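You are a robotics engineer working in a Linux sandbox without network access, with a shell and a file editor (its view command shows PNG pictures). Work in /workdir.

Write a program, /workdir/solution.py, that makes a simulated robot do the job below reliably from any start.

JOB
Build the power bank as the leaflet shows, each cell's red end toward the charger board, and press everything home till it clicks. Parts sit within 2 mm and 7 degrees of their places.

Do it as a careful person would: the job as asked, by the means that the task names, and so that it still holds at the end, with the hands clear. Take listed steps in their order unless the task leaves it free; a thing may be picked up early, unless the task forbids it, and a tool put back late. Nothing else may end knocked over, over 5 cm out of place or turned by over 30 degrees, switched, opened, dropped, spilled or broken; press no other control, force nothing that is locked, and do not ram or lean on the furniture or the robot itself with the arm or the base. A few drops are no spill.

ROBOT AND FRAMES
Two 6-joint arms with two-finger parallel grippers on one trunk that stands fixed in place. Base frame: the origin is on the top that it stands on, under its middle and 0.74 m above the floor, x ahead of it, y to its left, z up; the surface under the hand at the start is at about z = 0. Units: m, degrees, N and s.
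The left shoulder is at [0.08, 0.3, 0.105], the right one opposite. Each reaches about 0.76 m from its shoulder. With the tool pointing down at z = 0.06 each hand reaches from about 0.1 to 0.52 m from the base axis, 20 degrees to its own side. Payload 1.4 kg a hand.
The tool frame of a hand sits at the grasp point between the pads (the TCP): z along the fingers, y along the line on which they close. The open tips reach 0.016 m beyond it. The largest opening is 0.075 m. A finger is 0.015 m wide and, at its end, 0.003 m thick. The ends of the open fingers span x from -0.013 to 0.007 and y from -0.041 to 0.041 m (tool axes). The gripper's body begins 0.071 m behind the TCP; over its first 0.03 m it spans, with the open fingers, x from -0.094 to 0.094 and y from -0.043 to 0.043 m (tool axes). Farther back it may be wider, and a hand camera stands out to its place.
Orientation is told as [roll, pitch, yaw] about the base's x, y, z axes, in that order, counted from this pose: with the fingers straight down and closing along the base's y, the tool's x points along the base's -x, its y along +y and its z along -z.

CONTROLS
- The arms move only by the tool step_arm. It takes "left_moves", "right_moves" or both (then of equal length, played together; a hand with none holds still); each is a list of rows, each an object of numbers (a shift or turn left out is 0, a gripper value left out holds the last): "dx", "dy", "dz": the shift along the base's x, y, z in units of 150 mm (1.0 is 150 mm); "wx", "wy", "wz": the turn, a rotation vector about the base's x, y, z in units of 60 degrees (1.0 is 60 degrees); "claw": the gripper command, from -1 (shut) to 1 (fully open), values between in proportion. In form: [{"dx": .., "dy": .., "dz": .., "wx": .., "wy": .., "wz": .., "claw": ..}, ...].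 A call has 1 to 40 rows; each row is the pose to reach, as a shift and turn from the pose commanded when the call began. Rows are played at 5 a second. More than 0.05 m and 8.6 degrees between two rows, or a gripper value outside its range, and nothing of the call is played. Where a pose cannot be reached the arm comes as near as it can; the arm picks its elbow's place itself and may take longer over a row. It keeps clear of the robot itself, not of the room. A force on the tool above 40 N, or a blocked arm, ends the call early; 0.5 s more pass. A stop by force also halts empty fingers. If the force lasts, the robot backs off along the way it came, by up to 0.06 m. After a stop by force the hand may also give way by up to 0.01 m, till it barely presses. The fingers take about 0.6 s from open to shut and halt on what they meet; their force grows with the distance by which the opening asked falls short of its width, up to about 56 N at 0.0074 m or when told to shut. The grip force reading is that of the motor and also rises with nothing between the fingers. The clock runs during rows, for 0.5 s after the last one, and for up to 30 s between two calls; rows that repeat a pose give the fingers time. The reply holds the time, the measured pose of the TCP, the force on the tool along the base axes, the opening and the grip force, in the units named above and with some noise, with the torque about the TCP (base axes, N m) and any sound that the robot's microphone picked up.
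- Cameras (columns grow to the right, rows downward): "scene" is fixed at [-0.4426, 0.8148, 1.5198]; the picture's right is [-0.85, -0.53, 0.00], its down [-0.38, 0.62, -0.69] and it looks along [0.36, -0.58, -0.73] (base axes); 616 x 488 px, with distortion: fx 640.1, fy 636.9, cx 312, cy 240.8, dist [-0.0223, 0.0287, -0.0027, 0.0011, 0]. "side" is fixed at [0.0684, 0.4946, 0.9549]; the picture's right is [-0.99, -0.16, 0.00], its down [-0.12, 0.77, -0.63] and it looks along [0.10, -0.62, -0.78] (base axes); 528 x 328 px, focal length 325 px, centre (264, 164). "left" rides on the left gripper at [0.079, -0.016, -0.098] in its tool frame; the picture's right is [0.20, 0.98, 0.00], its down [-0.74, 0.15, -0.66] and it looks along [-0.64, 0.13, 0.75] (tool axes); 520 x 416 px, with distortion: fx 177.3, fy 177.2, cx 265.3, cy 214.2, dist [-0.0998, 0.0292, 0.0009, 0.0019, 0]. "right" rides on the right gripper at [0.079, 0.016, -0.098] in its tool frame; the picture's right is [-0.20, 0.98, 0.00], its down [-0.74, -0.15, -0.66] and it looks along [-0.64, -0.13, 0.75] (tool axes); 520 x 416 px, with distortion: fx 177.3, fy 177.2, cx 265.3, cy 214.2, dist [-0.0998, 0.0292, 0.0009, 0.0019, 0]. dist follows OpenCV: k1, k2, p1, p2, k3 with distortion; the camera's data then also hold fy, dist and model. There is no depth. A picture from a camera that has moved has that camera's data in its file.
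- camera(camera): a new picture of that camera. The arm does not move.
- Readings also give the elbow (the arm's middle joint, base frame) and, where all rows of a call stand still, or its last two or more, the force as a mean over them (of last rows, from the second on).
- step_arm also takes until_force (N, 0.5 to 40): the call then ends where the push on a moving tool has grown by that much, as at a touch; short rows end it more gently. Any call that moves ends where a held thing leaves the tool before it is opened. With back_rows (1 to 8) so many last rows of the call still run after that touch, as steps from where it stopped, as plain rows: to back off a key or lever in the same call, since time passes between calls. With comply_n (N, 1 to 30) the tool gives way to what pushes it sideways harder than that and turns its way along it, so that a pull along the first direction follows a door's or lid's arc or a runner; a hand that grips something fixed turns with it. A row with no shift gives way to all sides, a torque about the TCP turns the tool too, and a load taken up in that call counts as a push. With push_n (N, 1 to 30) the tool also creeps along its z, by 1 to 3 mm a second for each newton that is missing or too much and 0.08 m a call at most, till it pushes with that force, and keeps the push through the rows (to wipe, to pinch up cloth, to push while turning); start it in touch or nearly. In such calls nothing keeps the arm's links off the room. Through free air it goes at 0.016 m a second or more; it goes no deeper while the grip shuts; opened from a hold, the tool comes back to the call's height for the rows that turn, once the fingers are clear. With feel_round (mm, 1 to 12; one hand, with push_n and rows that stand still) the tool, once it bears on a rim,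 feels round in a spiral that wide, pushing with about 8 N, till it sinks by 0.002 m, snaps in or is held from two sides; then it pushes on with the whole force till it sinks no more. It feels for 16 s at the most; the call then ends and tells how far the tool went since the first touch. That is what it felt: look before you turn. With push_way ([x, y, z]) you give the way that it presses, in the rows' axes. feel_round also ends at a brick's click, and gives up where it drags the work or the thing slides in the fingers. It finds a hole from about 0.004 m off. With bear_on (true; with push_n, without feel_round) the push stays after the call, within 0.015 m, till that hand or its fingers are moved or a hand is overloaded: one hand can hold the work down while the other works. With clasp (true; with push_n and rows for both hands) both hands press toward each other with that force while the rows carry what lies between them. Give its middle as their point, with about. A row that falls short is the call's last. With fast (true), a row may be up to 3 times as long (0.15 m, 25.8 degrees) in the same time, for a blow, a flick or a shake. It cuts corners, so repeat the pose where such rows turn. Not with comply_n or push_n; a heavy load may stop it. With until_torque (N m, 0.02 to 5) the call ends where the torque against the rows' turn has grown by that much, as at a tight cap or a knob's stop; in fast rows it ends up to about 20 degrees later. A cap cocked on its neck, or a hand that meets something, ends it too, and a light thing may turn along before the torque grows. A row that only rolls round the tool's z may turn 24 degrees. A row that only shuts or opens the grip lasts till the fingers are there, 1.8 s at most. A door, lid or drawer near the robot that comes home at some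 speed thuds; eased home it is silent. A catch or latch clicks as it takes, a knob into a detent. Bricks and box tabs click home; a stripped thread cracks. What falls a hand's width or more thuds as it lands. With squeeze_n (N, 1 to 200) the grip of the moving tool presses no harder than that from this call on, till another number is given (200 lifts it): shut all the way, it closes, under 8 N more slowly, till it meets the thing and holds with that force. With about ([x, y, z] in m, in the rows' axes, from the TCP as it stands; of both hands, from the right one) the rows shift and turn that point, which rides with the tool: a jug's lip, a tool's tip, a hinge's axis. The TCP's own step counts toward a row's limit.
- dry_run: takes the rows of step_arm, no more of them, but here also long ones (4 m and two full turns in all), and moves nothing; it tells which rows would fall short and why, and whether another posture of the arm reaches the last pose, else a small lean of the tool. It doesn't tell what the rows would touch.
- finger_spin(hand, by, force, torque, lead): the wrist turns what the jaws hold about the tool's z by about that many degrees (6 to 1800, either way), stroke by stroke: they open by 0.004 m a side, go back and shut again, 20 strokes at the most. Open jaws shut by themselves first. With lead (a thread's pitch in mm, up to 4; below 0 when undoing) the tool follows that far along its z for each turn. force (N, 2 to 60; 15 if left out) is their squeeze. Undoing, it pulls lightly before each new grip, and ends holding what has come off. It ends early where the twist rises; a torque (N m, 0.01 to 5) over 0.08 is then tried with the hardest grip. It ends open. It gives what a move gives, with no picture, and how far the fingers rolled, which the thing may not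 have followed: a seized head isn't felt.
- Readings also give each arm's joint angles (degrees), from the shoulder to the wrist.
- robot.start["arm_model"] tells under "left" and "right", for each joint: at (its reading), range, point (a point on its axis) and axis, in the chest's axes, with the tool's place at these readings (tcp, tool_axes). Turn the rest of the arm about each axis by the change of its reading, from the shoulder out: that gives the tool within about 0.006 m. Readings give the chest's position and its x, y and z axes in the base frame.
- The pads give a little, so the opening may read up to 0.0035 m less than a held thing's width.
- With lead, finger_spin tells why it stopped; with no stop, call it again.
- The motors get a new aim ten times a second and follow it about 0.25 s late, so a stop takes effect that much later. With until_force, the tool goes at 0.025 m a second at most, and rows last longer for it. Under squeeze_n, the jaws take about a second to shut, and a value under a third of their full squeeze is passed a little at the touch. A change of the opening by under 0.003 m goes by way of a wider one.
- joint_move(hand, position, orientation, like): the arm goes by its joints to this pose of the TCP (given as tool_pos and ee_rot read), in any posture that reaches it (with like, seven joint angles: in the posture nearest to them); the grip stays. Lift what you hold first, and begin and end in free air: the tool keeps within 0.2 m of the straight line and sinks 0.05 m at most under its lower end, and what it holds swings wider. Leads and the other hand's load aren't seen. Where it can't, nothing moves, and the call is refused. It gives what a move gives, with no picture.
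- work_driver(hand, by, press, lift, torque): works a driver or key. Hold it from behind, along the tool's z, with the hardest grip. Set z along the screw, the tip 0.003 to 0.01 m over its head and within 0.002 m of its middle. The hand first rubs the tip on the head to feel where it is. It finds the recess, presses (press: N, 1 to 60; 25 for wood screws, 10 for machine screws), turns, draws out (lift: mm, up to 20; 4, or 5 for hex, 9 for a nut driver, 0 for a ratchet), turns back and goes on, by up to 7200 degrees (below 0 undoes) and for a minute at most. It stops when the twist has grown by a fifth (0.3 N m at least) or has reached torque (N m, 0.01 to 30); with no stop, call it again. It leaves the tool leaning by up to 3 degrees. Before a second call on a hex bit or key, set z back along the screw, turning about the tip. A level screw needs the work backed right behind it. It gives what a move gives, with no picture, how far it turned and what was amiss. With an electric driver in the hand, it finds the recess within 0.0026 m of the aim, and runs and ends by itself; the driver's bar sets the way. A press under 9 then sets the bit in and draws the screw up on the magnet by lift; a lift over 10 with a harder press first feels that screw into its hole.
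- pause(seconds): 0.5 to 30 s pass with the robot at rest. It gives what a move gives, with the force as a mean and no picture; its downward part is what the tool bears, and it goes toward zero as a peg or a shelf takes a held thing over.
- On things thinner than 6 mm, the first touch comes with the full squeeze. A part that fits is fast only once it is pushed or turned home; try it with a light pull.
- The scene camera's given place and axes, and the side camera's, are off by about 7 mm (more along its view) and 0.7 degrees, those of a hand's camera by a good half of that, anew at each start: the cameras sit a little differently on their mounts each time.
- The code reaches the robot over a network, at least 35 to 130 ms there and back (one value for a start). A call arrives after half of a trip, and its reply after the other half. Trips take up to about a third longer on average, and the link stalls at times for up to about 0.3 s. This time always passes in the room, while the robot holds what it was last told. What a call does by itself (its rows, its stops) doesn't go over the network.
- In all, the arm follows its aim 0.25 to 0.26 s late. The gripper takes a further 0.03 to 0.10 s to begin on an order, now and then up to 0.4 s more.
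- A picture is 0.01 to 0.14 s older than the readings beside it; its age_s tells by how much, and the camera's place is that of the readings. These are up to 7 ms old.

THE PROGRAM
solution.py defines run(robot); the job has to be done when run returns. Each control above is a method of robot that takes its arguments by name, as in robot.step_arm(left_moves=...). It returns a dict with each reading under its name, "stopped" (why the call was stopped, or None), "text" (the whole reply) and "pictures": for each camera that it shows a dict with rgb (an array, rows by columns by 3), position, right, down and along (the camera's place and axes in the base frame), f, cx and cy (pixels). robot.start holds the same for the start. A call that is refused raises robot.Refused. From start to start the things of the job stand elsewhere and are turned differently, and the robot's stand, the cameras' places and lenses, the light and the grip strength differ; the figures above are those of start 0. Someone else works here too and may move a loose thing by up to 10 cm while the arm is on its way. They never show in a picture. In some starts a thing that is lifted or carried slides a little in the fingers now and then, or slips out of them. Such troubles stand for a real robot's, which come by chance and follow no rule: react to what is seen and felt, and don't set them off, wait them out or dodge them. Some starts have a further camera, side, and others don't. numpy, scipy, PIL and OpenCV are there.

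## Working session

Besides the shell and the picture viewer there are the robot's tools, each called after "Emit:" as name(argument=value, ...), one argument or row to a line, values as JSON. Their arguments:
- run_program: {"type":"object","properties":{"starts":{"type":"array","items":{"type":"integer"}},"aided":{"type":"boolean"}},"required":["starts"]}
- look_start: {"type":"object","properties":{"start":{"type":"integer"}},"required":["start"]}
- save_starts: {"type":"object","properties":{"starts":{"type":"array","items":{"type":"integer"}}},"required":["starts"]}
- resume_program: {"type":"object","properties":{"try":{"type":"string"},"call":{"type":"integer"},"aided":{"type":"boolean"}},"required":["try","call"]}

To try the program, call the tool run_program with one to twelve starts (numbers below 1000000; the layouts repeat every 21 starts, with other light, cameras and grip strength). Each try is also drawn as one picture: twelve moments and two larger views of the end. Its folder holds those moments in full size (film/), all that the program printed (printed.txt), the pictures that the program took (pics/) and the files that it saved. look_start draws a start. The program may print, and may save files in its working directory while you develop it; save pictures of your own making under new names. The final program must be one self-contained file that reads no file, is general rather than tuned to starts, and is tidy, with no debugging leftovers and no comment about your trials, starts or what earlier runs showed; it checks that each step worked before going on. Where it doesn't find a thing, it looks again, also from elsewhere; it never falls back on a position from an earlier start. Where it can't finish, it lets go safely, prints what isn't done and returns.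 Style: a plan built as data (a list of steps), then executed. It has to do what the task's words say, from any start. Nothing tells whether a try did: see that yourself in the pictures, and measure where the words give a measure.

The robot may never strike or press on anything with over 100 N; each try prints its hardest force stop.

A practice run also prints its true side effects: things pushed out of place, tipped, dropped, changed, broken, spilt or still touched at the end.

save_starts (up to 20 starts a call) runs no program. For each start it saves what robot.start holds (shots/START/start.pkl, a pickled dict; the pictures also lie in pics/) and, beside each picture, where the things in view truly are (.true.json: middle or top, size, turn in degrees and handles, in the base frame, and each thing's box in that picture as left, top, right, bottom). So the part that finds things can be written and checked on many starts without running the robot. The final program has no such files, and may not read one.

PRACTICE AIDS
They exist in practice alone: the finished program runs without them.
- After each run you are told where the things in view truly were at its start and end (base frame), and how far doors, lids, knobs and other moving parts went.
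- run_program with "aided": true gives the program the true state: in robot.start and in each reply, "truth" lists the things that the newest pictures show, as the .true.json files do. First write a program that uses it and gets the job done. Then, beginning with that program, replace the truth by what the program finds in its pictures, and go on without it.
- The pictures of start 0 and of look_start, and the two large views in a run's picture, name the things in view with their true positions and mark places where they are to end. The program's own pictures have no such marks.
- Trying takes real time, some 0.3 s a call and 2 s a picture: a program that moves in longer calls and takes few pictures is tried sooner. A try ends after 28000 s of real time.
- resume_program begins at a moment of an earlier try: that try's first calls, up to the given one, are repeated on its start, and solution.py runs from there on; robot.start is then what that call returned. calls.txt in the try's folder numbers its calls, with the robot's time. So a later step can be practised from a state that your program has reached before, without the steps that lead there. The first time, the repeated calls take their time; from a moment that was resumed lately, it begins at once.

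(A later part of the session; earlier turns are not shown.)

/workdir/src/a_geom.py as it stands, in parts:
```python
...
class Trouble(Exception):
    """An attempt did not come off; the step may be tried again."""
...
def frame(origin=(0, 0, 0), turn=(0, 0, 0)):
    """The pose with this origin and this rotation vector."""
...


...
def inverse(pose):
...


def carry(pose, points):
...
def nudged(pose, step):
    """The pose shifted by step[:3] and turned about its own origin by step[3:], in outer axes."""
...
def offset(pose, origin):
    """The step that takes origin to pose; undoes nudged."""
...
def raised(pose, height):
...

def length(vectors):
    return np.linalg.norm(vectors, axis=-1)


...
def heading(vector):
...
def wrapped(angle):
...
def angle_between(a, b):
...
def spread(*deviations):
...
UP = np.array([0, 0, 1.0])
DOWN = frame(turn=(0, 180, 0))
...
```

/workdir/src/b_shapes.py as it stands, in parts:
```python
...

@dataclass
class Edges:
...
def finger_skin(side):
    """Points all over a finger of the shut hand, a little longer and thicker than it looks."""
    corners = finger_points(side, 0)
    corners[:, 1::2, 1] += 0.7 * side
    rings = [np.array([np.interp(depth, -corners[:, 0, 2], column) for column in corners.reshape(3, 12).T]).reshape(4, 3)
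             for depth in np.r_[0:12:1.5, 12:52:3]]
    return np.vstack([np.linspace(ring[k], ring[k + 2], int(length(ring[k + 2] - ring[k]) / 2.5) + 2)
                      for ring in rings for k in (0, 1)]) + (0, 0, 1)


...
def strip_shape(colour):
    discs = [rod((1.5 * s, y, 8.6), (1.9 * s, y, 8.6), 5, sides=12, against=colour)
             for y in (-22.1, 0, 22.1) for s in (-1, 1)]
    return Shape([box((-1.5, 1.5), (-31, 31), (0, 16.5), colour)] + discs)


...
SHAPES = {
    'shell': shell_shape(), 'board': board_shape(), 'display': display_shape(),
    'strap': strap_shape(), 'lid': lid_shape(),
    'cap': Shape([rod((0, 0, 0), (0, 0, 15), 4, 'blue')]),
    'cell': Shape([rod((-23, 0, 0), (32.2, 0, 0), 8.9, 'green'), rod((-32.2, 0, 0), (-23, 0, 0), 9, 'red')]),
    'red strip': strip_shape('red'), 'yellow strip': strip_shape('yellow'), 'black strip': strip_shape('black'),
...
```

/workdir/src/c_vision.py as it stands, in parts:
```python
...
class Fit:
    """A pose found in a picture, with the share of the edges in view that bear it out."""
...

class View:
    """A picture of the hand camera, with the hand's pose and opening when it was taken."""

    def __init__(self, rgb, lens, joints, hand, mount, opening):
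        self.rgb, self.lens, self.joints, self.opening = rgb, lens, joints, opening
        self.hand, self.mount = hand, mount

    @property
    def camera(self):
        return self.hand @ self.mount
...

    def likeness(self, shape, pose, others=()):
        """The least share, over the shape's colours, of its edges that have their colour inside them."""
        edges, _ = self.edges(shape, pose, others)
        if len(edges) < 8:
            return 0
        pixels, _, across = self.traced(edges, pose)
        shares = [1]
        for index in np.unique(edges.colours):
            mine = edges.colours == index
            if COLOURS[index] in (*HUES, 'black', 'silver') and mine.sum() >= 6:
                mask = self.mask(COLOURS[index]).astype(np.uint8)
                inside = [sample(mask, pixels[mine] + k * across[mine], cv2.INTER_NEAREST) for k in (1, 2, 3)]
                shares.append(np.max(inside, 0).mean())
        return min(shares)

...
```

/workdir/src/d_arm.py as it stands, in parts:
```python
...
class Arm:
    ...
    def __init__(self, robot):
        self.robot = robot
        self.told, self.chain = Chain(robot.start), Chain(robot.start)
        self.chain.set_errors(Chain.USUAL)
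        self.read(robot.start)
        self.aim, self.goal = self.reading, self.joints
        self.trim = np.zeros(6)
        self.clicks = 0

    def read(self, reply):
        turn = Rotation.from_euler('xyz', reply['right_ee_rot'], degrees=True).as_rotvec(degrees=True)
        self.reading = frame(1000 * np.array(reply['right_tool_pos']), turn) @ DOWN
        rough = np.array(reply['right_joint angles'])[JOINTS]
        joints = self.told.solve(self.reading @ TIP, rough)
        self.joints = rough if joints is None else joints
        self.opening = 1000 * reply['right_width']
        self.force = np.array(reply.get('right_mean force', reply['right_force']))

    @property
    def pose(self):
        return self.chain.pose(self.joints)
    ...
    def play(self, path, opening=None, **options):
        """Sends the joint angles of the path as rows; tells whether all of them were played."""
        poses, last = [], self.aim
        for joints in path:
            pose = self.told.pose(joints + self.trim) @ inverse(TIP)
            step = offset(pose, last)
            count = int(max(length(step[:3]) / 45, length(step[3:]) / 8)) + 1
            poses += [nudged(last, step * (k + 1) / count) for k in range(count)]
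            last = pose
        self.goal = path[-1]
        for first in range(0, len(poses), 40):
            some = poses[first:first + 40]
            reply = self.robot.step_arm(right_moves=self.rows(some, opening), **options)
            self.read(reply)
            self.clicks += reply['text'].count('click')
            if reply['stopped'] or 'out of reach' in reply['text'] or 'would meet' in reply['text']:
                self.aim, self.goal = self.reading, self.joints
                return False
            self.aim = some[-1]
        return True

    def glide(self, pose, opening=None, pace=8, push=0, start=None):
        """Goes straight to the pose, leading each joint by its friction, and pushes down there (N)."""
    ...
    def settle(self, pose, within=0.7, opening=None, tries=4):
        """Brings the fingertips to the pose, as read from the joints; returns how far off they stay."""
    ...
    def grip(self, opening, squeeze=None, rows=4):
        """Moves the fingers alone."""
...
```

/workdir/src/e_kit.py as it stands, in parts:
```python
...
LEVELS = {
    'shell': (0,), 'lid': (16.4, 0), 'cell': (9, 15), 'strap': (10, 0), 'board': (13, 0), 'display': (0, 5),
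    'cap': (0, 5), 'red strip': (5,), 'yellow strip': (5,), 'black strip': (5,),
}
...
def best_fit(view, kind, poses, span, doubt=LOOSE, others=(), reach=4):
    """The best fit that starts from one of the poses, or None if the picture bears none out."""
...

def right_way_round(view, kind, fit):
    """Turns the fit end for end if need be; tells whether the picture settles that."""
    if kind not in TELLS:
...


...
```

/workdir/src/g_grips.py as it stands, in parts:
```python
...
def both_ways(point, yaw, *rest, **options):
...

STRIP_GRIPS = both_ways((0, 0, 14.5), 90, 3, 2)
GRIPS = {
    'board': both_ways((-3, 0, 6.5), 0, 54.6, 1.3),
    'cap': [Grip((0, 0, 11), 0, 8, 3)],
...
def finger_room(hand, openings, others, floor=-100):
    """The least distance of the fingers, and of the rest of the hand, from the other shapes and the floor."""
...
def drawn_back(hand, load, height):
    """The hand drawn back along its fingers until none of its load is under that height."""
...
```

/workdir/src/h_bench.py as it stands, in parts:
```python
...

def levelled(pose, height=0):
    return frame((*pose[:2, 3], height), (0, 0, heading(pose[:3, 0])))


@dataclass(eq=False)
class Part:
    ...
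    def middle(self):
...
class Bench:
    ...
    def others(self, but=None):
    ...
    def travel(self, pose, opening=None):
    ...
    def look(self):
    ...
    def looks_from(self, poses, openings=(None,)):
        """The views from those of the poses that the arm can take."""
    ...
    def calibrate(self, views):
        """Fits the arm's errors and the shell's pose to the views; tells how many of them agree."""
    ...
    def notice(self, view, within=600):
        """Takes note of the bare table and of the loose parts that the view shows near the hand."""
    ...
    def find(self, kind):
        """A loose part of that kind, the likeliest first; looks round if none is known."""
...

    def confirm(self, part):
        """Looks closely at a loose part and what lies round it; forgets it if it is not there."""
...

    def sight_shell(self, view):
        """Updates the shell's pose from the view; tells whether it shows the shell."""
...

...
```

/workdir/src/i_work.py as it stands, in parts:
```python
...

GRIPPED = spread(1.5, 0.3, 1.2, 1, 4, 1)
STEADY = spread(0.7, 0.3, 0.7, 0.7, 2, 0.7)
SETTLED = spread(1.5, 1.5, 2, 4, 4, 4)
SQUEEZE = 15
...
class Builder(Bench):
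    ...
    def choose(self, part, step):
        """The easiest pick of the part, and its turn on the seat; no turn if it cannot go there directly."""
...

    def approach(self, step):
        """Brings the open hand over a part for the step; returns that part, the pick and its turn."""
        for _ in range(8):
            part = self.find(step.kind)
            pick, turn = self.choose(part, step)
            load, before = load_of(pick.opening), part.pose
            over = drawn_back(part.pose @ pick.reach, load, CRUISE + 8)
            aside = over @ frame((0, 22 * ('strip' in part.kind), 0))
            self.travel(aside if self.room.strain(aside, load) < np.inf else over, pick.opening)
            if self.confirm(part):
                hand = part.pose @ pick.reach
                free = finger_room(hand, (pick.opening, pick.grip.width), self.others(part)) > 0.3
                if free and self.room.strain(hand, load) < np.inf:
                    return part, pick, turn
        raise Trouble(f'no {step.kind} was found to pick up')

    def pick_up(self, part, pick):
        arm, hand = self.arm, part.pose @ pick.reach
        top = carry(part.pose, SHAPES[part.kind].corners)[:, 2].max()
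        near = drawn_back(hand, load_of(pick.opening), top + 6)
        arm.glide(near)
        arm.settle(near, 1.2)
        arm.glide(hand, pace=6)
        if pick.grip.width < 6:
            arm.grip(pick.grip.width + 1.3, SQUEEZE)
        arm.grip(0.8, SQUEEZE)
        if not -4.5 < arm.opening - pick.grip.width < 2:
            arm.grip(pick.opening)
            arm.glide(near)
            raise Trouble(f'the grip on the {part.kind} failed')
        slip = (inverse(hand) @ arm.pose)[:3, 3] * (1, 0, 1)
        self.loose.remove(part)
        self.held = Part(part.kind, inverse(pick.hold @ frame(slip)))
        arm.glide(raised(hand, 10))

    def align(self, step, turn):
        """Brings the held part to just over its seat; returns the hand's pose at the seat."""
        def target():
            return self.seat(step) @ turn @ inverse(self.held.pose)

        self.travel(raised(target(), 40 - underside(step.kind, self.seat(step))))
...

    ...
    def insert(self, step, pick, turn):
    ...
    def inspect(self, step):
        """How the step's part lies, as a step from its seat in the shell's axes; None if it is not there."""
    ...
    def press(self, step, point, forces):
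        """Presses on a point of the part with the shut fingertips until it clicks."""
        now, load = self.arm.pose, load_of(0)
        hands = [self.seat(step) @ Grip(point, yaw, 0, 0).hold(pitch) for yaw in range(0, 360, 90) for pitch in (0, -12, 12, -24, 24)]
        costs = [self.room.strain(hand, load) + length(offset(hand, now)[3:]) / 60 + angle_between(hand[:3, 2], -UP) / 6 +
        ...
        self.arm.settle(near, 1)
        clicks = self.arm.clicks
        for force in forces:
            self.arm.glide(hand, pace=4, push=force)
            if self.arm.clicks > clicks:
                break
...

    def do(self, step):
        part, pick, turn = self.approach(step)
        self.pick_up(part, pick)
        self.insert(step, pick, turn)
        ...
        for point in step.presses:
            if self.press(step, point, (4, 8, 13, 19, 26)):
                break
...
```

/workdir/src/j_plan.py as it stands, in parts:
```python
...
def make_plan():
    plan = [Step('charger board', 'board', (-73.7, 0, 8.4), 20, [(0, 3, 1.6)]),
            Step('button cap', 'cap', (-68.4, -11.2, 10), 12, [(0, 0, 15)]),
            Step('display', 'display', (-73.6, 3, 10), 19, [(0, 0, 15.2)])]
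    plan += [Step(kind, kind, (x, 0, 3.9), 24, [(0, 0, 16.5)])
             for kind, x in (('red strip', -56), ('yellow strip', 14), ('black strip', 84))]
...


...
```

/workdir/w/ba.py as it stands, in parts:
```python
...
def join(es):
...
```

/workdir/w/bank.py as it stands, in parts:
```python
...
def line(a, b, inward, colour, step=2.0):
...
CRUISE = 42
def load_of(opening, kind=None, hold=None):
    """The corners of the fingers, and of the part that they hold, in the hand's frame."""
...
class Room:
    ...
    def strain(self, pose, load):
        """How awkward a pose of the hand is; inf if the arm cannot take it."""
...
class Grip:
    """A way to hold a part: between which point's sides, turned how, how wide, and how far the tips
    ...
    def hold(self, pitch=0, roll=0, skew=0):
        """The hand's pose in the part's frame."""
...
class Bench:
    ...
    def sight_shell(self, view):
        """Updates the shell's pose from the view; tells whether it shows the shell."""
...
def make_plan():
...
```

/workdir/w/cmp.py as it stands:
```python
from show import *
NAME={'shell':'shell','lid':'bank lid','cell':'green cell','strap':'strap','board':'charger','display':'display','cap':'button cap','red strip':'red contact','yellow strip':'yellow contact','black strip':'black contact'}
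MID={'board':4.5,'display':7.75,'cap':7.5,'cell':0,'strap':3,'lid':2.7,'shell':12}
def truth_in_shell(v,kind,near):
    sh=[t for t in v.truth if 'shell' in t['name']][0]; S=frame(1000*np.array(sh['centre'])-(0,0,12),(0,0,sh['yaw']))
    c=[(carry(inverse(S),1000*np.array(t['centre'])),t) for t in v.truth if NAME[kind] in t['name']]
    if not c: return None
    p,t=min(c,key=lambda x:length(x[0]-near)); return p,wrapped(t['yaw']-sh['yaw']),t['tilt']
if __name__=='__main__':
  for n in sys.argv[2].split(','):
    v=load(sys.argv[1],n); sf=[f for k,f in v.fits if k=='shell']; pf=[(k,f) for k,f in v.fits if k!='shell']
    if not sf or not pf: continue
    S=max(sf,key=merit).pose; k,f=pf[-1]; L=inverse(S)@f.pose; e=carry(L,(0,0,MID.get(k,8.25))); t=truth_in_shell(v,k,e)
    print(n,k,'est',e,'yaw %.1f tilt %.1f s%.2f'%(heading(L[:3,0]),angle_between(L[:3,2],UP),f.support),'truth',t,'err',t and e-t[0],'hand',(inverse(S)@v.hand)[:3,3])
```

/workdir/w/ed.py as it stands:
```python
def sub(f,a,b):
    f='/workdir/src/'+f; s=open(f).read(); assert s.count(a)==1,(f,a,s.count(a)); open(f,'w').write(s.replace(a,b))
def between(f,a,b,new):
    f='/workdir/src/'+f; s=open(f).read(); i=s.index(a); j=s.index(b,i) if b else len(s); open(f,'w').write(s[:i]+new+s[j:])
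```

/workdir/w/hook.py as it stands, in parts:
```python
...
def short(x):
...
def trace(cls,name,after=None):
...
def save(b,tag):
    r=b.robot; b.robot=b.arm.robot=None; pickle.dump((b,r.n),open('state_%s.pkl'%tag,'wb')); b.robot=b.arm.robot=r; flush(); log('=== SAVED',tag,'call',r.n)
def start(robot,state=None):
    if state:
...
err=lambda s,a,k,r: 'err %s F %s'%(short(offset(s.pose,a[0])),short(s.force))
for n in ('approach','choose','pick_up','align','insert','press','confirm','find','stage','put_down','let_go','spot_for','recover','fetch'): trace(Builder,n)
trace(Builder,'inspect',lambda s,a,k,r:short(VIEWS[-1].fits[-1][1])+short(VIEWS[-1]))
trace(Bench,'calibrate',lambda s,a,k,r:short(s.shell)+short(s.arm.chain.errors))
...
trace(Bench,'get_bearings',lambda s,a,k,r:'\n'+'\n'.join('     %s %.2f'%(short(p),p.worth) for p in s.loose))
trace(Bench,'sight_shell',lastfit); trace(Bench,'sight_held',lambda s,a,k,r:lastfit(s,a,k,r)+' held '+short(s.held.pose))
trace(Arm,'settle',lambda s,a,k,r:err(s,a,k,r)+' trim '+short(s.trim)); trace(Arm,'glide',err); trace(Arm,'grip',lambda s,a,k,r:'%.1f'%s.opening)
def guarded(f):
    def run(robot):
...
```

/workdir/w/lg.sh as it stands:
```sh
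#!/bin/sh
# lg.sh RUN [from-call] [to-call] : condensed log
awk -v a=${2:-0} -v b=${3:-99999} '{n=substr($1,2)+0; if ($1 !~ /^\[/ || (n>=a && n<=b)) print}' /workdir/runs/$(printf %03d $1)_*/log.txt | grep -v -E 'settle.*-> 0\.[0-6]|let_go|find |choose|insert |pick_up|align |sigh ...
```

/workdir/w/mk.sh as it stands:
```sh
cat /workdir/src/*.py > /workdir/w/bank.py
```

```bash
cd /workdir
cat > /tmp/e.py <<'E'
import sys; sys.path.insert(0,'w')
from ed import *
sub('b_shapes.py',"for ring in rings for k in (0, 1)]) + (0, 0, 1)","for ring in rings for k in (0, 1)]) + (0, 0, 1.8)")
sub('b_shapes.py',"(-31, 31), (0, 16.5), colour)","(-31, 31), (0, 17), colour)")
sub('c_vision.py','''class View:
''','''def blended(a, b):
    """The pose that best agrees with two fits."""
    gain = a.doubt @ np.linalg.inv(a.doubt + b.doubt)
    return Fit(nudged(a.pose, gain @ offset(b.pose, a.pose)), a.doubt - gain @ a.doubt, b.support, b.seen)


class View:
''')
sub('c_vision.py','''    def likeness(self''','''    def loosened(self, fit, slack):
        """The fit with more doubt: the slack, and its distance, which a single picture tells poorly."""
        ray = np.r_[fit.pose[:3, 3] - self.camera[:3, 3], 0, 0, 0] / 30
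        return Fit(fit.pose, fit.doubt + slack + np.outer(ray, ray), fit.support, fit.seen)

    def likeness(self''')
between('h_bench.py','    def confirm(self','    def sight_shell','''    def vantage(self, part, hand):
        """A pose from which the camera sees the part from another side than from this pose of the hand."""
        load, ray = self.load(), part.middle - carry(hand, self.mount[:3, 3])
        options = []
        for turn, x, y in itertools.product((0, -40, 40, -80, 80), (-75, -40, 0), (-70, -35, 0, 35, 70)):
            pose = frame((*part.middle[:2], 0), (0, 0, heading(hand[:3, 0]) + 180 + turn)) @ DOWN @ frame((x, y, -CRUISE - 8))
            angle = angle_between(part.middle - carry(pose, self.mount[:3, 3]), ray)
            if angle > 20 and (x < 0 or abs(y) > 50):
                options.append((max(0, 42 - angle) / 6 + abs(turn) / 40 + abs(y) / 50, pose))
        options = sorted(options, key=lambda option: option[0])[:25]
        return min(options, key=lambda option: option[0] + self.room.strain(option[1], load))[1]

    def sight_loose(self, view, part, span):
        """A fit of a loose part near where it is thought to be, or None."""
        poses = [part.pose @ frame(turn=(0, 0, turn)) for turn in (-span / 2, 0, span / 2)]
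        return best_fit(view, part.kind, poses, span)

''')
between('i_work.py','    def approach(self','    def align(self','''    def approach(self, step):
        """Finds a part for the step and looks at it closely; returns that part, its fit, the pick and its turn."""
        for _ in range(8):
            part = self.find(step.kind)
            pick, turn = self.choose(part, step)
            self.travel(self.vantage(part, part.pose @ pick.reach), pick.opening)
            view = self.look()
            fit = self.sight_loose(view, part, 12)
            if fit:
                part.pose, part.worth = fit.pose, 9
            else:
                self.loose.remove(part)
            self.notice(view, 150 if fit else 600)
            if fit:
                hand = part.pose @ pick.reach
                free = finger_room(hand, (pick.opening, pick.grip.width), self.others(part)) > 0.3
                if free and self.room.strain(hand, load_of(pick.opening)) < np.inf:
                    return part, view.loosened(fit, ARM_SLACK), pick, turn
        raise Trouble(f'no {step.kind} was found to pick up')

    def close_in(self, part, far, pick):
        """Brings the open fingers to just over the part, whose pose two views and its support then give."""
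        def near():
            top = carry(part.pose, SHAPES[part.kind].corners)[:, 2].max()
            return drawn_back(part.pose @ pick.reach, load_of(pick.opening), top + 7)

        self.travel(near() @ frame((0, 0, -12)), pick.opening)
        self.arm.glide(near())
        for _ in range(3):
            self.arm.settle(near(), 1)
            view = self.look()
            close = self.sight_loose(view, part, 5)
            if not close:
                raise Trouble(f'the {part.kind} has moved')
            part.pose = on_its_level(part.kind, blended(far, view.loosened(close, 0.1 * ARM_SLACK))).pose
            if length((inverse(view.hand) @ near())[:2, 3]) < 1.5:
                break

    def pick_up(self, part, pick):
        arm, hand = self.arm, part.pose @ pick.reach
        arm.glide(hand, pace=6)
        slip = (inverse(hand) @ arm.pose)[:3, 3] * (1, 0, 1)
        if pick.grip.width < 6:
            arm.grip(pick.grip.width + 1.3, SQUEEZE)
        arm.grip(0, SQUEEZE)
        if not -4.5 < arm.opening - pick.grip.width < 2:
            arm.grip(pick.opening)
            arm.glide(hand @ frame((0, 0, -20)))
            raise Trouble(f'the grip on the {part.kind} failed')
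        self.loose.remove(part)
        self.held = Part(part.kind, inverse(pick.hold @ frame(slip)))
        arm.glide(raised(hand, 10))

''')
sub('i_work.py','''        part, pick, turn = self.approach(step)
''','''        part, far, pick, turn = self.approach(step)
        self.close_in(part, far, pick)
''')
sub('i_work.py','''GRIPPED = spread(1.5, 0.3, 1.2, 1, 4, 1)
STEADY = spread(0.7, 0.3, 0.7, 0.7, 2, 0.7)
''','''GRIPPED = spread(0.5, 0.3, 0.6, 0.7, 1, 0.7)
STEADY = spread(0.2, 0.2, 0.25, 0.4, 0.5, 0.4)
ARM_SLACK = spread(0.6, 0.6, 0.6, 0.3, 0.3, 0.3)
''')
sub('e_kit.py','''def right_way_round''','''def on_its_level(kind, fit):
    """The fit laid flat on one of the part's usual levels, if it is close to that."""
    level = min(LEVELS[kind], key=lambda height: abs(height + 0.7 - fit.pose[2, 3])) + 0.7
    if abs(level - fit.pose[2, 3]) > 2.5 or abs(fit.pose[2, 0]) > 0.07:
        return fit
    return blended(fit, Fit(levelled(fit.pose, level), spread(99, 99, 0.5, 0.2, 0.2, 99)))


def right_way_round''')
sub('e_kit.py',"'cell': (9, 15)","'cell': (9, 14)")
between('h_bench.py','def levelled','@dataclass','')
sub('a_geom.py','def length(vectors)','''def levelled(pose, height=0):
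    return frame((*pose[:2, 3], height), (0, 0, heading(pose[:3, 0])))


def length(vectors)''')
sub('g_grips.py',"both_ways((0, 0, 14.5), 90, 3, 2)","both_ways((0, 0, 15), 90, 3, 0.5)")
sub('g_grips.py',"both_ways((-3, 0, 6.5), 0, 54.6, 1.3)","both_ways((-3, 0, 6.5), 0, 54.6, 0.8)")
E
python /tmp/e.py; sh w/mk.sh
python - <<'E'
import re
s=open('/workdir/w/hook.py').read()
s=s.replace("'recover','fetch')","'recover','fetch','close_in','sight_loose')").replace("trace(Builder,'inspect'","trace(Bench,'vantage'); trace(Builder,'inspect'")
s=s.replace("def guarded","""NAME={'shell':'shell','lid':'bank lid','cell':'green cell','strap':'strap','board':'charger','display':'display','cap':'button cap','red strip':'red contact','yellow strip':'yellow contact','black strip':'black contact'}
def true_in_shell(kind,near,truth=None):
    truth=truth or P[0].truth or []; sh=[t for t in truth if 'bank shell' in t['name']]
    if not sh: return 'no shell'
    sh=sh[0]; S=frame(1000*np.array(sh['centre'])-(0,0,12),(0,0,sh['yaw']))
    c=[(carry(inverse(S),1000*np.array(t['centre'])),t) for t in truth if NAME[kind] in t['name']]
    if not c: return 'none'
    p,t=min(c,key=lambda x:length(x[0]-near)); return 'TRUE (%.1f,%.1f,%.1f) y%.0f t%.0f foot%.0f'%(*p,wrapped(t['yaw']-sh['yaw']),t['tilt'],1000*t['foot_top_z'][0])
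def versus(b,kind,pose):
    L=inverse(b.shell)@pose; m=carry(L,SHAPES[kind].middle)
    return 'EST (%.1f,%.1f,%.1f) y%.0f t%.0f '%(*m,heading(L[:3,0]),angle_between(L[:3,2],UP))+true_in_shell(kind,m)
def guarded""")
s=s.replace("+' held '+short(s.held.pose))","+' held '+short(s.held.pose)+' '+versus(s,s.held.kind,a[0].hand@s.held.pose))")
s=s.replace("short(VIEWS[-1].fits[-1][1])+short(VIEWS[-1]))","short(VIEWS[-1])+' s%.2f '%VIEWS[-1].fits[-1][1].support+versus(s,a[0].kind,VIEWS[-1].fits[-1][1].pose))")
s=s.replace("def start(robot,state=None):","def recal(b,run):\n    import glob\n    V=[pickle.load(open(f,'rb')) for f in sorted(glob.glob('/workdir/runs/%s/v*.pkl'%run))]\n    for v in V: v.rgb=v.rgb.astype(np.float32)\n    b.calibrate(V); b.loose=[p for p in b.loose if p.worth>.2]\ndef start(robot,state=None):")
open('/workdir/w/hook.py','w').write(s)
E
cat > solution.py <<'E'
import sys; sys.path.insert(0,'/workdir/w')
from hook import *
@guarded
def run(robot):
    b=start(robot,'022_start14/state_0.pkl'); recal(b,'022_start14')
    for k,step in enumerate(make_plan()[:6]):
        b.do(step); save(b,str(k+1))
E
```

```text
(no output)
```

Emit:
resume_program(
  try="022_start14",
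  call=66,
  aided=true,
)

```text
start 14: the program ran to its end; ended at 196 s after 82 calls; force stops 0; side effects: none; picture: runs/023_start14/film.png
truly, at the start (base frame, m): white bank shell middle [0.282, -0.311, 0.012], turned -86.0 degrees; red contact strip middle [0.368, -0.119, 0.014], turned 4.0 degrees; yellow contact strip middle [0.414, -0.115, 0.014], turned 4.0 degrees; black contact strip middle [0.46, -0.112, 0.014], turned 4.0 degrees; charger board middle [0.281, -0.1, 0.018], turned -86.0 degrees; level display middle [0.15, -0.347, 0.008], turned 166.0 degrees; blue button cap middle [0.276, -0.464, 0.013], turned -12.0 degrees; round green cell middle [0.491, -0.592, 0.009], turned -89.0 degrees; round green cell middle [0.117, -0.528, 0.009], turned 92.0 degrees; round green cell middle [0.297, -0.603, 0.009], turned -175.0 degrees; round green cell middle [0.189, -0.42, 0.009], turned 39.0 degrees; round green cell middle [0.149, -0.431, 0.009], turned -118.0 degrees; round green cell middle [0.457, -0.471, 0.014], turned 103.0 degrees; orange cell strap middle [0.199, -0.667, 0.013], turned -76.0 degrees; orange cell strap middle [0.296, -0.642, 0.013], turned -76.0 degrees; blue bank lid middle [0.388, -0.321, 0.019], turned -97.0 degrees
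truly, at the end (base frame, m): white bank shell middle [0.28, -0.311, 0.012], turned -84.0 degrees; red contact strip middle [0.368, -0.119, 0.014], turned 4.0 degrees; yellow contact strip middle [0.414, -0.115, 0.014], turned 4.0 degrees; black contact strip middle [0.46, -0.112, 0.014], turned 4.0 degrees; charger board middle [0.273, -0.238, 0.013], turned -84.0 degrees; level display middle [0.15, -0.347, 0.008], turned 166.0 degrees; blue button cap middle [0.262, -0.245, 0.02], turned 32.0 degrees; round green cell middle [0.491, -0.592, 0.009], turned -89.0 degrees; round green cell middle [0.117, -0.528, 0.009], turned 92.0 degrees; round green cell middle [0.297, -0.603, 0.009], turned -175.0 degrees; round green cell middle [0.189, -0.42, 0.009], turned 39.0 degrees; round green cell middle [0.149, -0.431, 0.009], turned -118.0 degrees; round green cell middle [0.457, -0.471, 0.014], turned 103.0 degrees; orange cell strap middle [0.199, -0.667, 0.013], turned -76.0 degrees; orange cell strap middle [0.296, -0.642, 0.013], turned -76.0 degrees; blue bank lid middle [0.388, -0.321, 0.019], turned -97.0 degrees
~~~~~^^^^^^
  File "/workdir/w/hook.py", line 40, in g
    try: r=f(self,*a,**k)
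           ~^^^^^^^^^^^^^
  File "/workdir/w/bank.py", line 1417, in approach
    self.travel(self.vantage(part, part.pose @ pick.reach), pick.opening)
    ~~~~~~~~~~~^^^^^^^^^^^^^^^^^^^^^^^^^^^^^^^^^^^^^^^^^^^^^^^^^^^^^^^^^^
  File "/workdir/w/bank.py", line 1221, in travel
    if not self.arm.play(self.way(pose, opening), opening):
                         ~~~~~~~~^^^^^^^^^^^^^^^
  File "/workdir/w/bank.py", line 1218, in way
    raise Unreachable('there is no clear way')
bank.Unreachable: there is no clear way

calls 148 sim 193 real 110 cpu 8
```

```bash
cd /workdir && W=230 sh w/lg.sh 23 | grep -v -E '^ |Traceback|^$'; grep -c . runs/023_start14/log.txt; tail -5 runs/023_start14/calls.txt | cut -c1-400
```

```text
[66 0s] calibrate [14] -> (P(283.5,-310.1,0.0 h-85.8 t0.0) [1.1 1.84 0.52 2.84 1.58 1.85 1.64 0.8 1.99 1.62 0.94 1.87 2.5 1.52]) 
[66 0s] calibrate [22] -> 14 P(283.5,-310.1,0.0 h-85.8 t0.0)[-0.44 0.26 -0.82 -0.2 1.9 0.16 0.02 0.91 1.3 0.04 0.03 -0.82 -1.5 -0.33 0.05 0.1 -0.04]
[66 0s] vantage board@P(280.0,-98.3,16.4 h-85.4 t0.2) P(279.7,-95.3,22.1 h-85.4 t0.2) -> P(294.8,-16.9,50.0 h-125.4 t0.0) 
[69 62s] sight_loose v69 board@P(280.0,-98.3,16.4 h-85.4 t0.2) 12 -> Fit(P(281.1,-99.6,15.6 h-85.8 t0.4) s0.91 v1.00) 
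[69 62s] approach charger board -> (board@P(281.1,-99.6,15.6 h-85.8 t0.4) Fit(P(281.1,-99.6,15.6 h-85.8 t0.4) s0.91 v1.00) Pick(P(-3.0,0.0,5.7 h-0.0 t0.0) y180 w55 o67 c0.9) P(0.0,0.0,0.0 h-0.0 t0.0)) 
[72 66s] glide P(280.8,-96.5,30.7 h-85.8 t0.4) -> True err [-2.27 1.51 -2.49] F [0.4 1.9 1. ]
[77 78s] sight_loose v77 board@P(281.1,-99.6,15.6 h-85.8 t0.4) 5 -> Fit(P(280.6,-99.4,16.1 h-85.3 t0.6) s0.72 v1.00) 
[77 78s] close_in board@P(281.1,-99.6,15.6 h-85.8 t0.4) Fit(P(281.1,-99.6,15.6 h-85.8 t0.4) s0.91 v1.00) Pick(P(-3.0,0.0,5.7 h-0.0 t0.0) y180 w55 o67 c0.9) -> None 
[79 81s] grip 0 15 -> None 54.4
[83 85s] sight_held v83 arr -> True Fit(P(277.0,-235.7,41.6 h-85.6 t0.7) s0.70 v0.87) held P(1.7,0.2,4.8 h-0.0 t0.6) EST (-74.7,-1.1,45.6) y0 t1 TRUE (-76.2,-0.7,43.0) y1 t1 foot39
[84 86s] glide P(278.7,-235.5,33.7 h-86.0 t0.9) -> True err [-2.22 -0.43 -2.78] F [0.2 0.6 0.5]
[87 92s] sight_held v87 arr -> True Fit(P(277.6,-237.8,29.2 h-86.0 t0.6) s0.68 v0.87) held P(1.7,0.3,4.9 h-0.0 t0.9) EST (-73.2,-0.8,32.8) y-0 t0 TRUE (-73.2,0.1,31.0) y0 t1 foot26
[92 104s] sight_held v92 arr -> True Fit(P(277.7,-236.9,29.0 h-85.9 t0.8) s0.67 v0.87) held P(1.7,0.3,4.9 h0.1 t1.0) EST (-73.4,0.0,32.5) y-0 t0 TRUE (-74.2,0.2,31.0) y0 t1 foot26
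[94 107s] grip 57.00 -> None 57.4
[96 108s] inspect charger board -> [ 0.21 0.36 1.75 2.02 2.32 -0.69] v96 s0.61 EST (-73.3,0.2,14.1) y-1 t3 TRUE (-73.2,0.1,14.0) y0 t0 foot9
[101 121s] !! None ['heard: snap']
[101 121s] glide P(281.1,-236.6,10.7 h-175.9 t0.2) pace=4 push=4 -> True err [ 0.15 0.17 0.63] F [1.3 0.2 7.1]
[102 122s] glide P(281.1,-236.6,10.7 h-175.9 t0.2) pace=4 push=8 -> True err [ 0.27 -0.05 0.63] F [0.4 0.5 5.8]
[103 124s] glide P(281.1,-236.6,10.7 h-175.9 t0.2) pace=4 push=13 -> True err [ 0.28 -0.16 0.33] F [-0.1 -0.1 10.8]
[104 127s] glide P(281.1,-236.6,10.7 h-175.9 t0.2) pace=4 push=19 -> True err [ 0.79 -0.68 -0.06] F [ 0.8 0.4 16.3]
[105 130s] glide P(281.1,-236.6,10.7 h-175.9 t0.2) pace=4 push=26 -> True err [ 0.87 -0.99 -0.37] F [ 0.3 1.1 22.4]
[106 131s] press charger board (0 3 1.60) (4 8 13 19 26) -> False 
[107 131s] inspect charger board -> [ 0.17 0.11 -0.39 0.44 1.77 0.33] v107 s0.86 EST (-73.4,0.1,12.0) y0 t2 TRUE (-74.2,0.5,13.0) y1 t0 foot8
[107 131s] === SAVED 1 call 107
[107 131s] vantage cap@P(278.8,-462.5,4.4 h24.8 t0.6) P(278.7,-462.4,12.4 h144.8 t0.6) -> P(340.0,-505.7,50.0 h144.8 t0.0) 
[110 135s] sight_loose v110 cap@P(278.8,-462.5,4.4 h24.8 t0.6) 12 -> Fit(P(275.6,-465.4,4.3 h21.9 t7.2) s1.00 v1.00) 
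[110 135s] approach button cap -> (cap@P(275.6,-465.4,4.3 h21.9 t7.2) Fit(P(275.6,-465.4,4.3 h21.9 t7.2) s1.00 v1.00) Pick(P(0.0,-0.0,8.0 h120.0 t0.0) y0 w8 o20 c0.2) P(0.0,0.0,0.0 h90.0 t0.0)) 
[115 145s] settle P(277.6,-463.1,28.4 h142.0 t7.2) 1 -> 0.84 err [-0.52 0.66 -0.52] F [-0.6 0.5 -1.4]
[116 145s] sight_loose v116 cap@P(275.6,-465.4,4.3 h21.9 t7.2) 5 -> Fit(P(278.5,-464.9,4.0 h21.4 t2.6) s1.00 v1.00) 
[116 145s] close_in cap@P(275.6,-465.4,4.3 h21.9 t7.2) Fit(P(275.6,-465.4,4.3 h21.9 t7.2) s1.00 v1.00) Pick(P(0.0,-0.0,8.0 h120.0 t0.0) y0 w8 o20 c0.2) -> None 
[118 148s] grip 0 15 -> None 6.4
[122 153s] sight_held v122 arr -> True Fit(P(265.2,-244.5,41.2 h5.4 t0.5) s1.00 v0.31) held P(-0.2,0.1,8.4 h180.0 t0.5) EST (-67.6,-10.1,48.2) y90 t0 TRUE (-67.2,-11.2,49.0) y116 t0 foot41
[127 163s] sight_held v127 arr -> True Fit(P(264.4,-242.8,22.3 h5.8 t0.6) s1.00 v0.28) held P(-0.3,0.3,8.4 h180.0 t0.6) EST (-68.6,-11.2,29.5) y90 t0 TRUE (-69.3,-12.0,30.0) y117 t0 foot22
[131 172s] sight_held v131 arr -> True Fit(P(264.3,-244.2,21.8 h5.3 t0.4) s1.00 v0.28) held P(-0.3,0.3,8.4 h180.0 t0.7) EST (-68.1,-11.5,29.1) y90 t0 TRUE (-67.3,-12.2,29.0) y117 t0 foot22
[132 174s] glide P(264.1,-243.8,19.0 h-174.4 t0.5) pace=4 -> True err [0.83 0.39 2.58] F [1.5 0.1 5.6]
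[133 175s] grip 10.40 -> None 10.7
[135 177s] inspect button cap -> [ 0.44 1.21 1.03 -2.33 1.78 -0.42] v135 s1.00 EST (-67.7,-9.7,18.5) y-0 t3 TRUE (-67.3,-12.2,22.0) y117 t0 foot14
[137 181s] settle P(264.5,-243.6,33.3 h-174.6 t0.3) 1 -> 0.78 err [-0.76 0.18 0.36] F [-0.2 -0.7 -0.5]
[138 183s] !! None ['heard: snap']
[138 183s] glide P(264.5,-243.6,25.2 h-174.6 t0.3) pace=4 push=4 -> True err [ 1.5 0.11 4.26] F [-0.3 -0.7 9.5]
[139 185s] glide P(264.5,-243.6,25.2 h-174.6 t0.3) pace=4 push=8 -> True err [ 1.61 -0.11 4.16] F [ 0.5 -0.2 9.8]
[140 187s] !! None ['heard: pop']
[140 187s] glide P(264.5,-243.6,25.2 h-174.6 t0.3) pace=4 push=13 -> True err [ 1.72 -0.11 3.56] F [ 0.2 -0.1 12.6]
[141 189s] glide P(264.5,-243.6,25.2 h-174.6 t0.3) pace=4 push=19 -> True err [ 1.62 -0.31 3.06] F [ 0.6 -0.1 19.9]
[142 192s] glide P(264.5,-243.6,25.2 h-174.6 t0.3) pace=4 push=26 -> True err [ 1.01 -0.35 2.64] F [ 0.7 0.6 26.2]
[143 193s] press button cap (0 0 15) (4 8 13 19 26) -> False 
[144 193s] inspect button cap -> [ 0.62 1.17 0.8 -0.38 -0.4 1.24] v144 s1.00 EST (-67.8,-10.0,18.3) y1 t1 TRUE (-67.5,-11.0,20.0) y116 t0 foot13
[144 193s] === SAVED 2 call 144
[144 193s] vantage display@P(150.9,-346.3,2.5 h165.2 t0.1) P(150.0,-345.5,11.7 h75.2 t23.2) -> P(97.9,-409.9,50.0 h75.2 t0.0) 
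[148 193s] approach display TROUBLE there is no clear way
bank.Unreachable: there is no clear way
114
144 193.3 s camera
145 195.6 s dry_run
146 195.7 s dry_run
147 195.8 s dry_run
148 196.0 s dry_run
```

```bash
cd /workdir && python w/show.py 23 131,135,144 190,90,330,220 both
```

```text
(no output)
```

View /workdir/w/a.png

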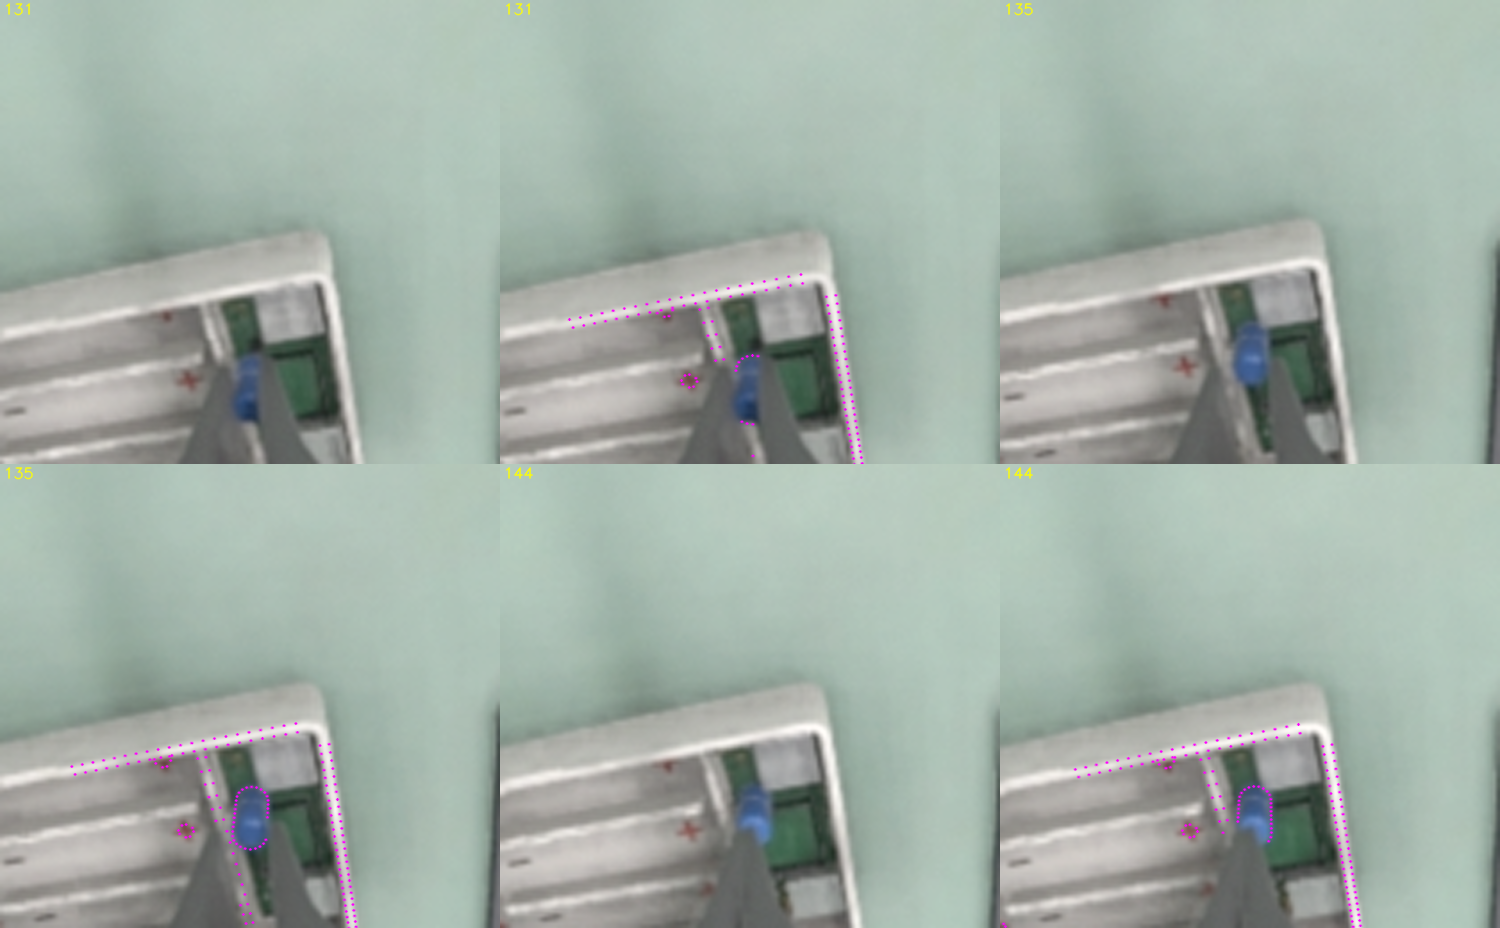

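```bash
cd /workdir
cat > /tmp/e.py <<'E'
import sys; sys.path.insert(0,'w')
from ed import *
s=open('/workdir/src/d_arm.py').read()
s=s.replace("            self.clicks += reply['text'].count('click')\n","").replace("        self.clicks += reply['text'].count('click')\n","")
s=s.replace("        self.clicks = 0\n","").replace("        self.told, self.chain = Chain","        self.snaps = self.pops = 0\n        self.told, self.chain = Chain")
s=s.replace("        self.opening = 1000 * reply['right_width']\n","""        self.opening = 1000 * reply['right_width']
        heard = ' '.join(line for line in reply['text'].splitlines() if line.startswith('heard'))
        self.snaps += heard.count('snap') + heard.count('click')
        self.pops += heard.count('pop')
""")
open('/workdir/src/d_arm.py','w').write(s)
s=open('/workdir/src/i_work.py').read().replace('clicks = self.arm.clicks','snaps = self.arm.snaps').replace('self.arm.clicks > clicks','self.arm.snaps > snaps')
s=s.replace("Grip(point, yaw, 0, 0).hold(pitch)","Grip(point, yaw, 0, -2).hold(pitch)").replace("(4, 8, 13, 19, 26)","(3, 6, 9, 13, 18, 24)")
s=s.replace("""            self.travel(self.vantage(part, part.pose @ pick.reach), pick.opening)
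            view = self.look()
""","""            view = next(self.looks_from(self.vantages(part, part.pose @ pick.reach), (pick.opening,)), None)
            if view is None:
                raise Trouble(f'the {part.kind} cannot be looked at')
""")
open('/workdir/src/i_work.py','w').write(s)
sub('h_bench.py','''    def vantage(self, part, hand):
        """A pose from which the camera sees the part from another side than from this pose of the hand."""''','''    def vantages(self, part, hand):
        """Poses from which the camera sees the part from another side than from this pose of the hand."""''')
sub('h_bench.py','''        options = sorted(options, key=lambda option: option[0])[:25]
        return min(options, key=lambda option: option[0] + self.room.strain(option[1], load))[1]
''','''        return [pose for cost, pose in sorted(options, key=lambda option: option[0] + self.room.strain(option[1], load))]
''')
sub('j_plan.py',"(-68.4, -11.2, 10), 12","(-68.3, -11.3, 12.7), 9")
sub('j_plan.py',"[(0, 0, 16.5)]","[(0, 0, 17)]")
E
python /tmp/e.py; sh w/mk.sh; cat > solution.py <<'E'
import sys; sys.path.insert(0,'/workdir/w')
from hook import *
@guarded
def run(robot):
    b=start(robot,'023_start14/state_2.pkl'); b.arm.snaps=b.arm.pops=0; b.seated[1].pose=frame((-68.3,-11.3,12.7))
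    for k,step in list(enumerate(make_plan()))[2:6]:
        b.do(step); save(b,str(k+1))
E
```

```text
(no output)
```

Emit:
resume_program(
  try="023_start14",
  call=144,
  aided=true,
)

```text
start 14: the program ran to its end; ended at 212 s after 16 calls; force stops 0; side effects: none; picture: runs/024_start14/film.png
truly, at the start (base frame, m): white bank shell middle [0.282, -0.311, 0.012], turned -86.0 degrees; red contact strip middle [0.368, -0.119, 0.014], turned 4.0 degrees; yellow contact strip middle [0.414, -0.115, 0.014], turned 4.0 degrees; black contact strip middle [0.46, -0.112, 0.014], turned 4.0 degrees; charger board middle [0.281, -0.1, 0.018], turned -86.0 degrees; level display middle [0.15, -0.347, 0.008], turned 166.0 degrees; blue button cap middle [0.276, -0.464, 0.013], turned -12.0 degrees; round green cell middle [0.491, -0.592, 0.009], turned -89.0 degrees; round green cell middle [0.117, -0.528, 0.009], turned 92.0 degrees; round green cell middle [0.297, -0.603, 0.009], turned -175.0 degrees; round green cell middle [0.189, -0.42, 0.009], turned 39.0 degrees; round green cell middle [0.149, -0.431, 0.009], turned -118.0 degrees; round green cell middle [0.457, -0.471, 0.014], turned 103.0 degrees; orange cell strap middle [0.199, -0.667, 0.013], turned -76.0 degrees; orange cell strap middle [0.296, -0.642, 0.013], turned -76.0 degrees; blue bank lid middle [0.388, -0.321, 0.019], turned -97.0 degrees
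truly, at the end (base frame, m): white bank shell middle [0.28, -0.312, 0.012], turned -84.0 degrees; red contact strip middle [0.368, -0.119, 0.014], turned 4.0 degrees; yellow contact strip middle [0.414, -0.115, 0.014], turned 4.0 degrees; black contact strip middle [0.46, -0.112, 0.014], turned 4.0 degrees; charger board middle [0.273, -0.239, 0.013], turned -84.0 degrees; level display middle [0.15, -0.347, 0.008], turned 166.0 degrees; blue button cap middle [0.262, -0.245, 0.021], turned 35.0 degrees; round green cell middle [0.491, -0.592, 0.009], turned -89.0 degrees; round green cell middle [0.117, -0.528, 0.009], turned 92.0 degrees; round green cell middle [0.297, -0.603, 0.009], turned -175.0 degrees; round green cell middle [0.189, -0.42, 0.009], turned 39.0 degrees; round green cell middle [0.149, -0.431, 0.009], turned -118.0 degrees; round green cell middle [0.457, -0.471, 0.014], turned 103.0 degrees; orange cell strap middle [0.199, -0.667, 0.013], turned -76.0 degrees; orange cell strap middle [0.296, -0.642, 0.013], turned -76.0 degrees; blue bank lid middle [0.388, -0.321, 0.019], turned -97.0 degrees
Traceback (most recent call last):
  File "/workdir/w/hook.py", line 95, in run
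    try: f(robot)
         ~^^^^^^^
  File "solution.py", line 7, in run
    b.do(step); save(b,str(k+1))
    ~~~~^^^^^^
  File "/workdir/w/bank.py", line 1526, in do
    self.pick_up(part, pick)
    ~~~~~~~~~~~~^^^^^^^^^^^^
  File "/workdir/w/hook.py", line 40, in g
    try: r=f(self,*a,**k)
           ~^^^^^^^^^^^^^
  File "/workdir/w/bank.py", line 1461, in pick_up
    raise Trouble(f'the grip on the {part.kind} failed')
bank.Trouble: the grip on the display failed

calls 160 sim 212 real 15 cpu 4
```

```bash
cd /workdir && cat > w/lg.sh <<'E'
#!/bin/sh
# lg.sh RUN [from-call] [to-call] : condensed log
awk -v a=${2:-0} -v b=${3:-99999} '{n=substr($1,2)+0; if ($1 !~ /^\[/ || (n>=a && n<=b)) print}' /workdir/runs/$(printf %03d $1)_*/log.txt | grep -v -E '^ |^$|Traceback|calibrate|settle.*-> 0\.[0-9]|let_go|find |choose|insert |pick_up|align |close_in.*None|sight_shell.*True|glide[^=]*-> True err.*F \[ ?-?[0-3]\.[0-9]* +-?[0-3]\.[0-9]* +-?[0-2]\.[0-9]* ?\]' | sed -E 's/ +/ /g; s/(err \[ ?[^ ]+ [^ ]+ [^ ]+)[^]]*/\1/; s/ trim.*//; s/ arr -> True Fit\(P\([^)]*\)//; s/(sight_loose v[0-9]+) .*->/\1/; s/(approach [a-z ]*) -> .*Pick/\1 Pick/; s/^\[([0-9]+) [0-9]+s\]/\1/' | cut -c1-${W:-190}
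E
sh w/lg.sh 24
```

```text
151 sight_loose v151 Fit(P(151.4,-346.2,0.5 h165.3 t1.0) s0.96 v1.00) 
151 approach display Pick(P(1.0,-0.6,9.2 h-90.0 t23.2) y90 w14 o26 c8.2) P(0.0,0.0,0.0 h-0.0 t0.0)) 
156 sight_loose v156 Fit(P(151.5,-346.4,0.6 h165.5 t0.8) s1.00 v1.00) 
157 glide P(150.7,-345.5,9.8 h75.4 t23.2) pace=6 -> True err [ 0.74 -0.58 0.17] F [-0.5 -0.9 0.3]
158 grip 0 15 -> None 16.5
159 grip 26.00 -> None 26.4
bank.Trouble: the grip on the display failed
```

```bash
cd /workdir && cat > /tmp/e.py <<'E'
import sys; sys.path.insert(0,'w')
from ed import *
sub('i_work.py',"arm.opening - pick.grip.width < 2:","arm.opening - pick.grip.width < 2 + angle_between(pick.reach[:3, 1], pick.hold[:3, 1]) % 180 * 0 + 10 * abs(pick.reach[2, 1]):")
sub('i_work.py',"2 + angle_between(pick.reach[:3, 1], pick.hold[:3, 1]) % 180 * 0 + 10","2 + 10")
E
python /tmp/e.py; sh w/mk.sh; cat > solution.py <<'E'
import sys; sys.path.insert(0,'/workdir/w')
from hook import *
@guarded
def run(robot):
    b=start(robot,'023_start14/state_2.pkl'); b.arm.snaps=b.arm.pops=0; b.seated.pop()
    plan=make_plan(); b.press(plan[1],(0,0,15),(3,6,9,13)); b.inspect(plan[1]); b.seated.append(Part('cap',frame(plan[1].place)))
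    for k,step in list(enumerate(plan))[2:6]:
        b.do(step); save(b,str(k+1))
E
```

```text
(no output)
```

Emit:
resume_program(
  try="023_start14",
  call=144,
  aided=true,
)

```text
start 14: the program ran to its end; ended at 445 s after 146 calls; force stops 0; side effects: none; picture: runs/025_start14/film.png
truly, at the start (base frame, m): white bank shell middle [0.282, -0.311, 0.012], turned -86.0 degrees; red contact strip middle [0.368, -0.119, 0.014], turned 4.0 degrees; yellow contact strip middle [0.414, -0.115, 0.014], turned 4.0 degrees; black contact strip middle [0.46, -0.112, 0.014], turned 4.0 degrees; charger board middle [0.281, -0.1, 0.018], turned -86.0 degrees; level display middle [0.15, -0.347, 0.008], turned 166.0 degrees; blue button cap middle [0.276, -0.464, 0.013], turned -12.0 degrees; round green cell middle [0.491, -0.592, 0.009], turned -89.0 degrees; round green cell middle [0.117, -0.528, 0.009], turned 92.0 degrees; round green cell middle [0.297, -0.603, 0.009], turned -175.0 degrees; round green cell middle [0.189, -0.42, 0.009], turned 39.0 degrees; round green cell middle [0.149, -0.431, 0.009], turned -118.0 degrees; round green cell middle [0.457, -0.471, 0.014], turned 103.0 degrees; orange cell strap middle [0.199, -0.667, 0.013], turned -76.0 degrees; orange cell strap middle [0.296, -0.642, 0.013], turned -76.0 degrees; blue bank lid middle [0.388, -0.321, 0.019], turned -97.0 degrees
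truly, at the end (base frame, m): white bank shell middle [0.267, -0.313, 0.012], turned -79.0 degrees; red contact strip middle [0.256, -0.258, 0.012], turned -79.0 degrees; yellow contact strip middle [0.269, -0.326, 0.012], turned -79.0 degrees; black contact strip middle [0.46, -0.112, 0.014], turned 4.0 degrees; charger board middle [0.253, -0.241, 0.013], turned -79.0 degrees; level display middle [0.255, -0.24, 0.019], turned -79.0 degrees; blue button cap middle [0.243, -0.248, 0.022], turned 43.0 degrees; round green cell middle [0.491, -0.592, 0.009], turned -89.0 degrees; round green cell middle [0.117, -0.528, 0.009], turned 92.0 degrees; round green cell middle [0.297, -0.603, 0.009], turned -175.0 degrees; round green cell middle [0.189, -0.42, 0.009], turned 39.0 degrees; round green cell middle [0.149, -0.431, 0.009], turned -118.0 degrees; round green cell middle [0.457, -0.471, 0.014], turned 103.0 degrees; orange cell strap middle [0.199, -0.667, 0.013], turned -76.0 degrees; orange cell strap middle [0.296, -0.642, 0.013], turned -76.0 degrees; blue bank lid middle [0.388, -0.321, 0.019], turned -97.0 degrees
Traceback (most recent call last):
  File "/workdir/w/hook.py", line 95, in run
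    try: f(robot)
         ~^^^^^^^
  File "solution.py", line 8, in run
    b.do(step); save(b,str(k+1))
    ~~~~^^^^^^
  File "/workdir/w/bank.py", line 1525, in do
    self.close_in(part, far, pick)
    ~~~~~~~~~~~~~^^^^^^^^^^^^^^^^^
  File "/workdir/w/hook.py", line 40, in g
    try: r=f(self,*a,**k)
           ~^^^^^^^^^^^^^
  File "/workdir/w/bank.py", line 1446, in close_in
    raise Trouble(f'the {part.kind} has moved')
bank.Trouble: the black strip has moved

calls 290 sim 445 real 234 cpu 10
```

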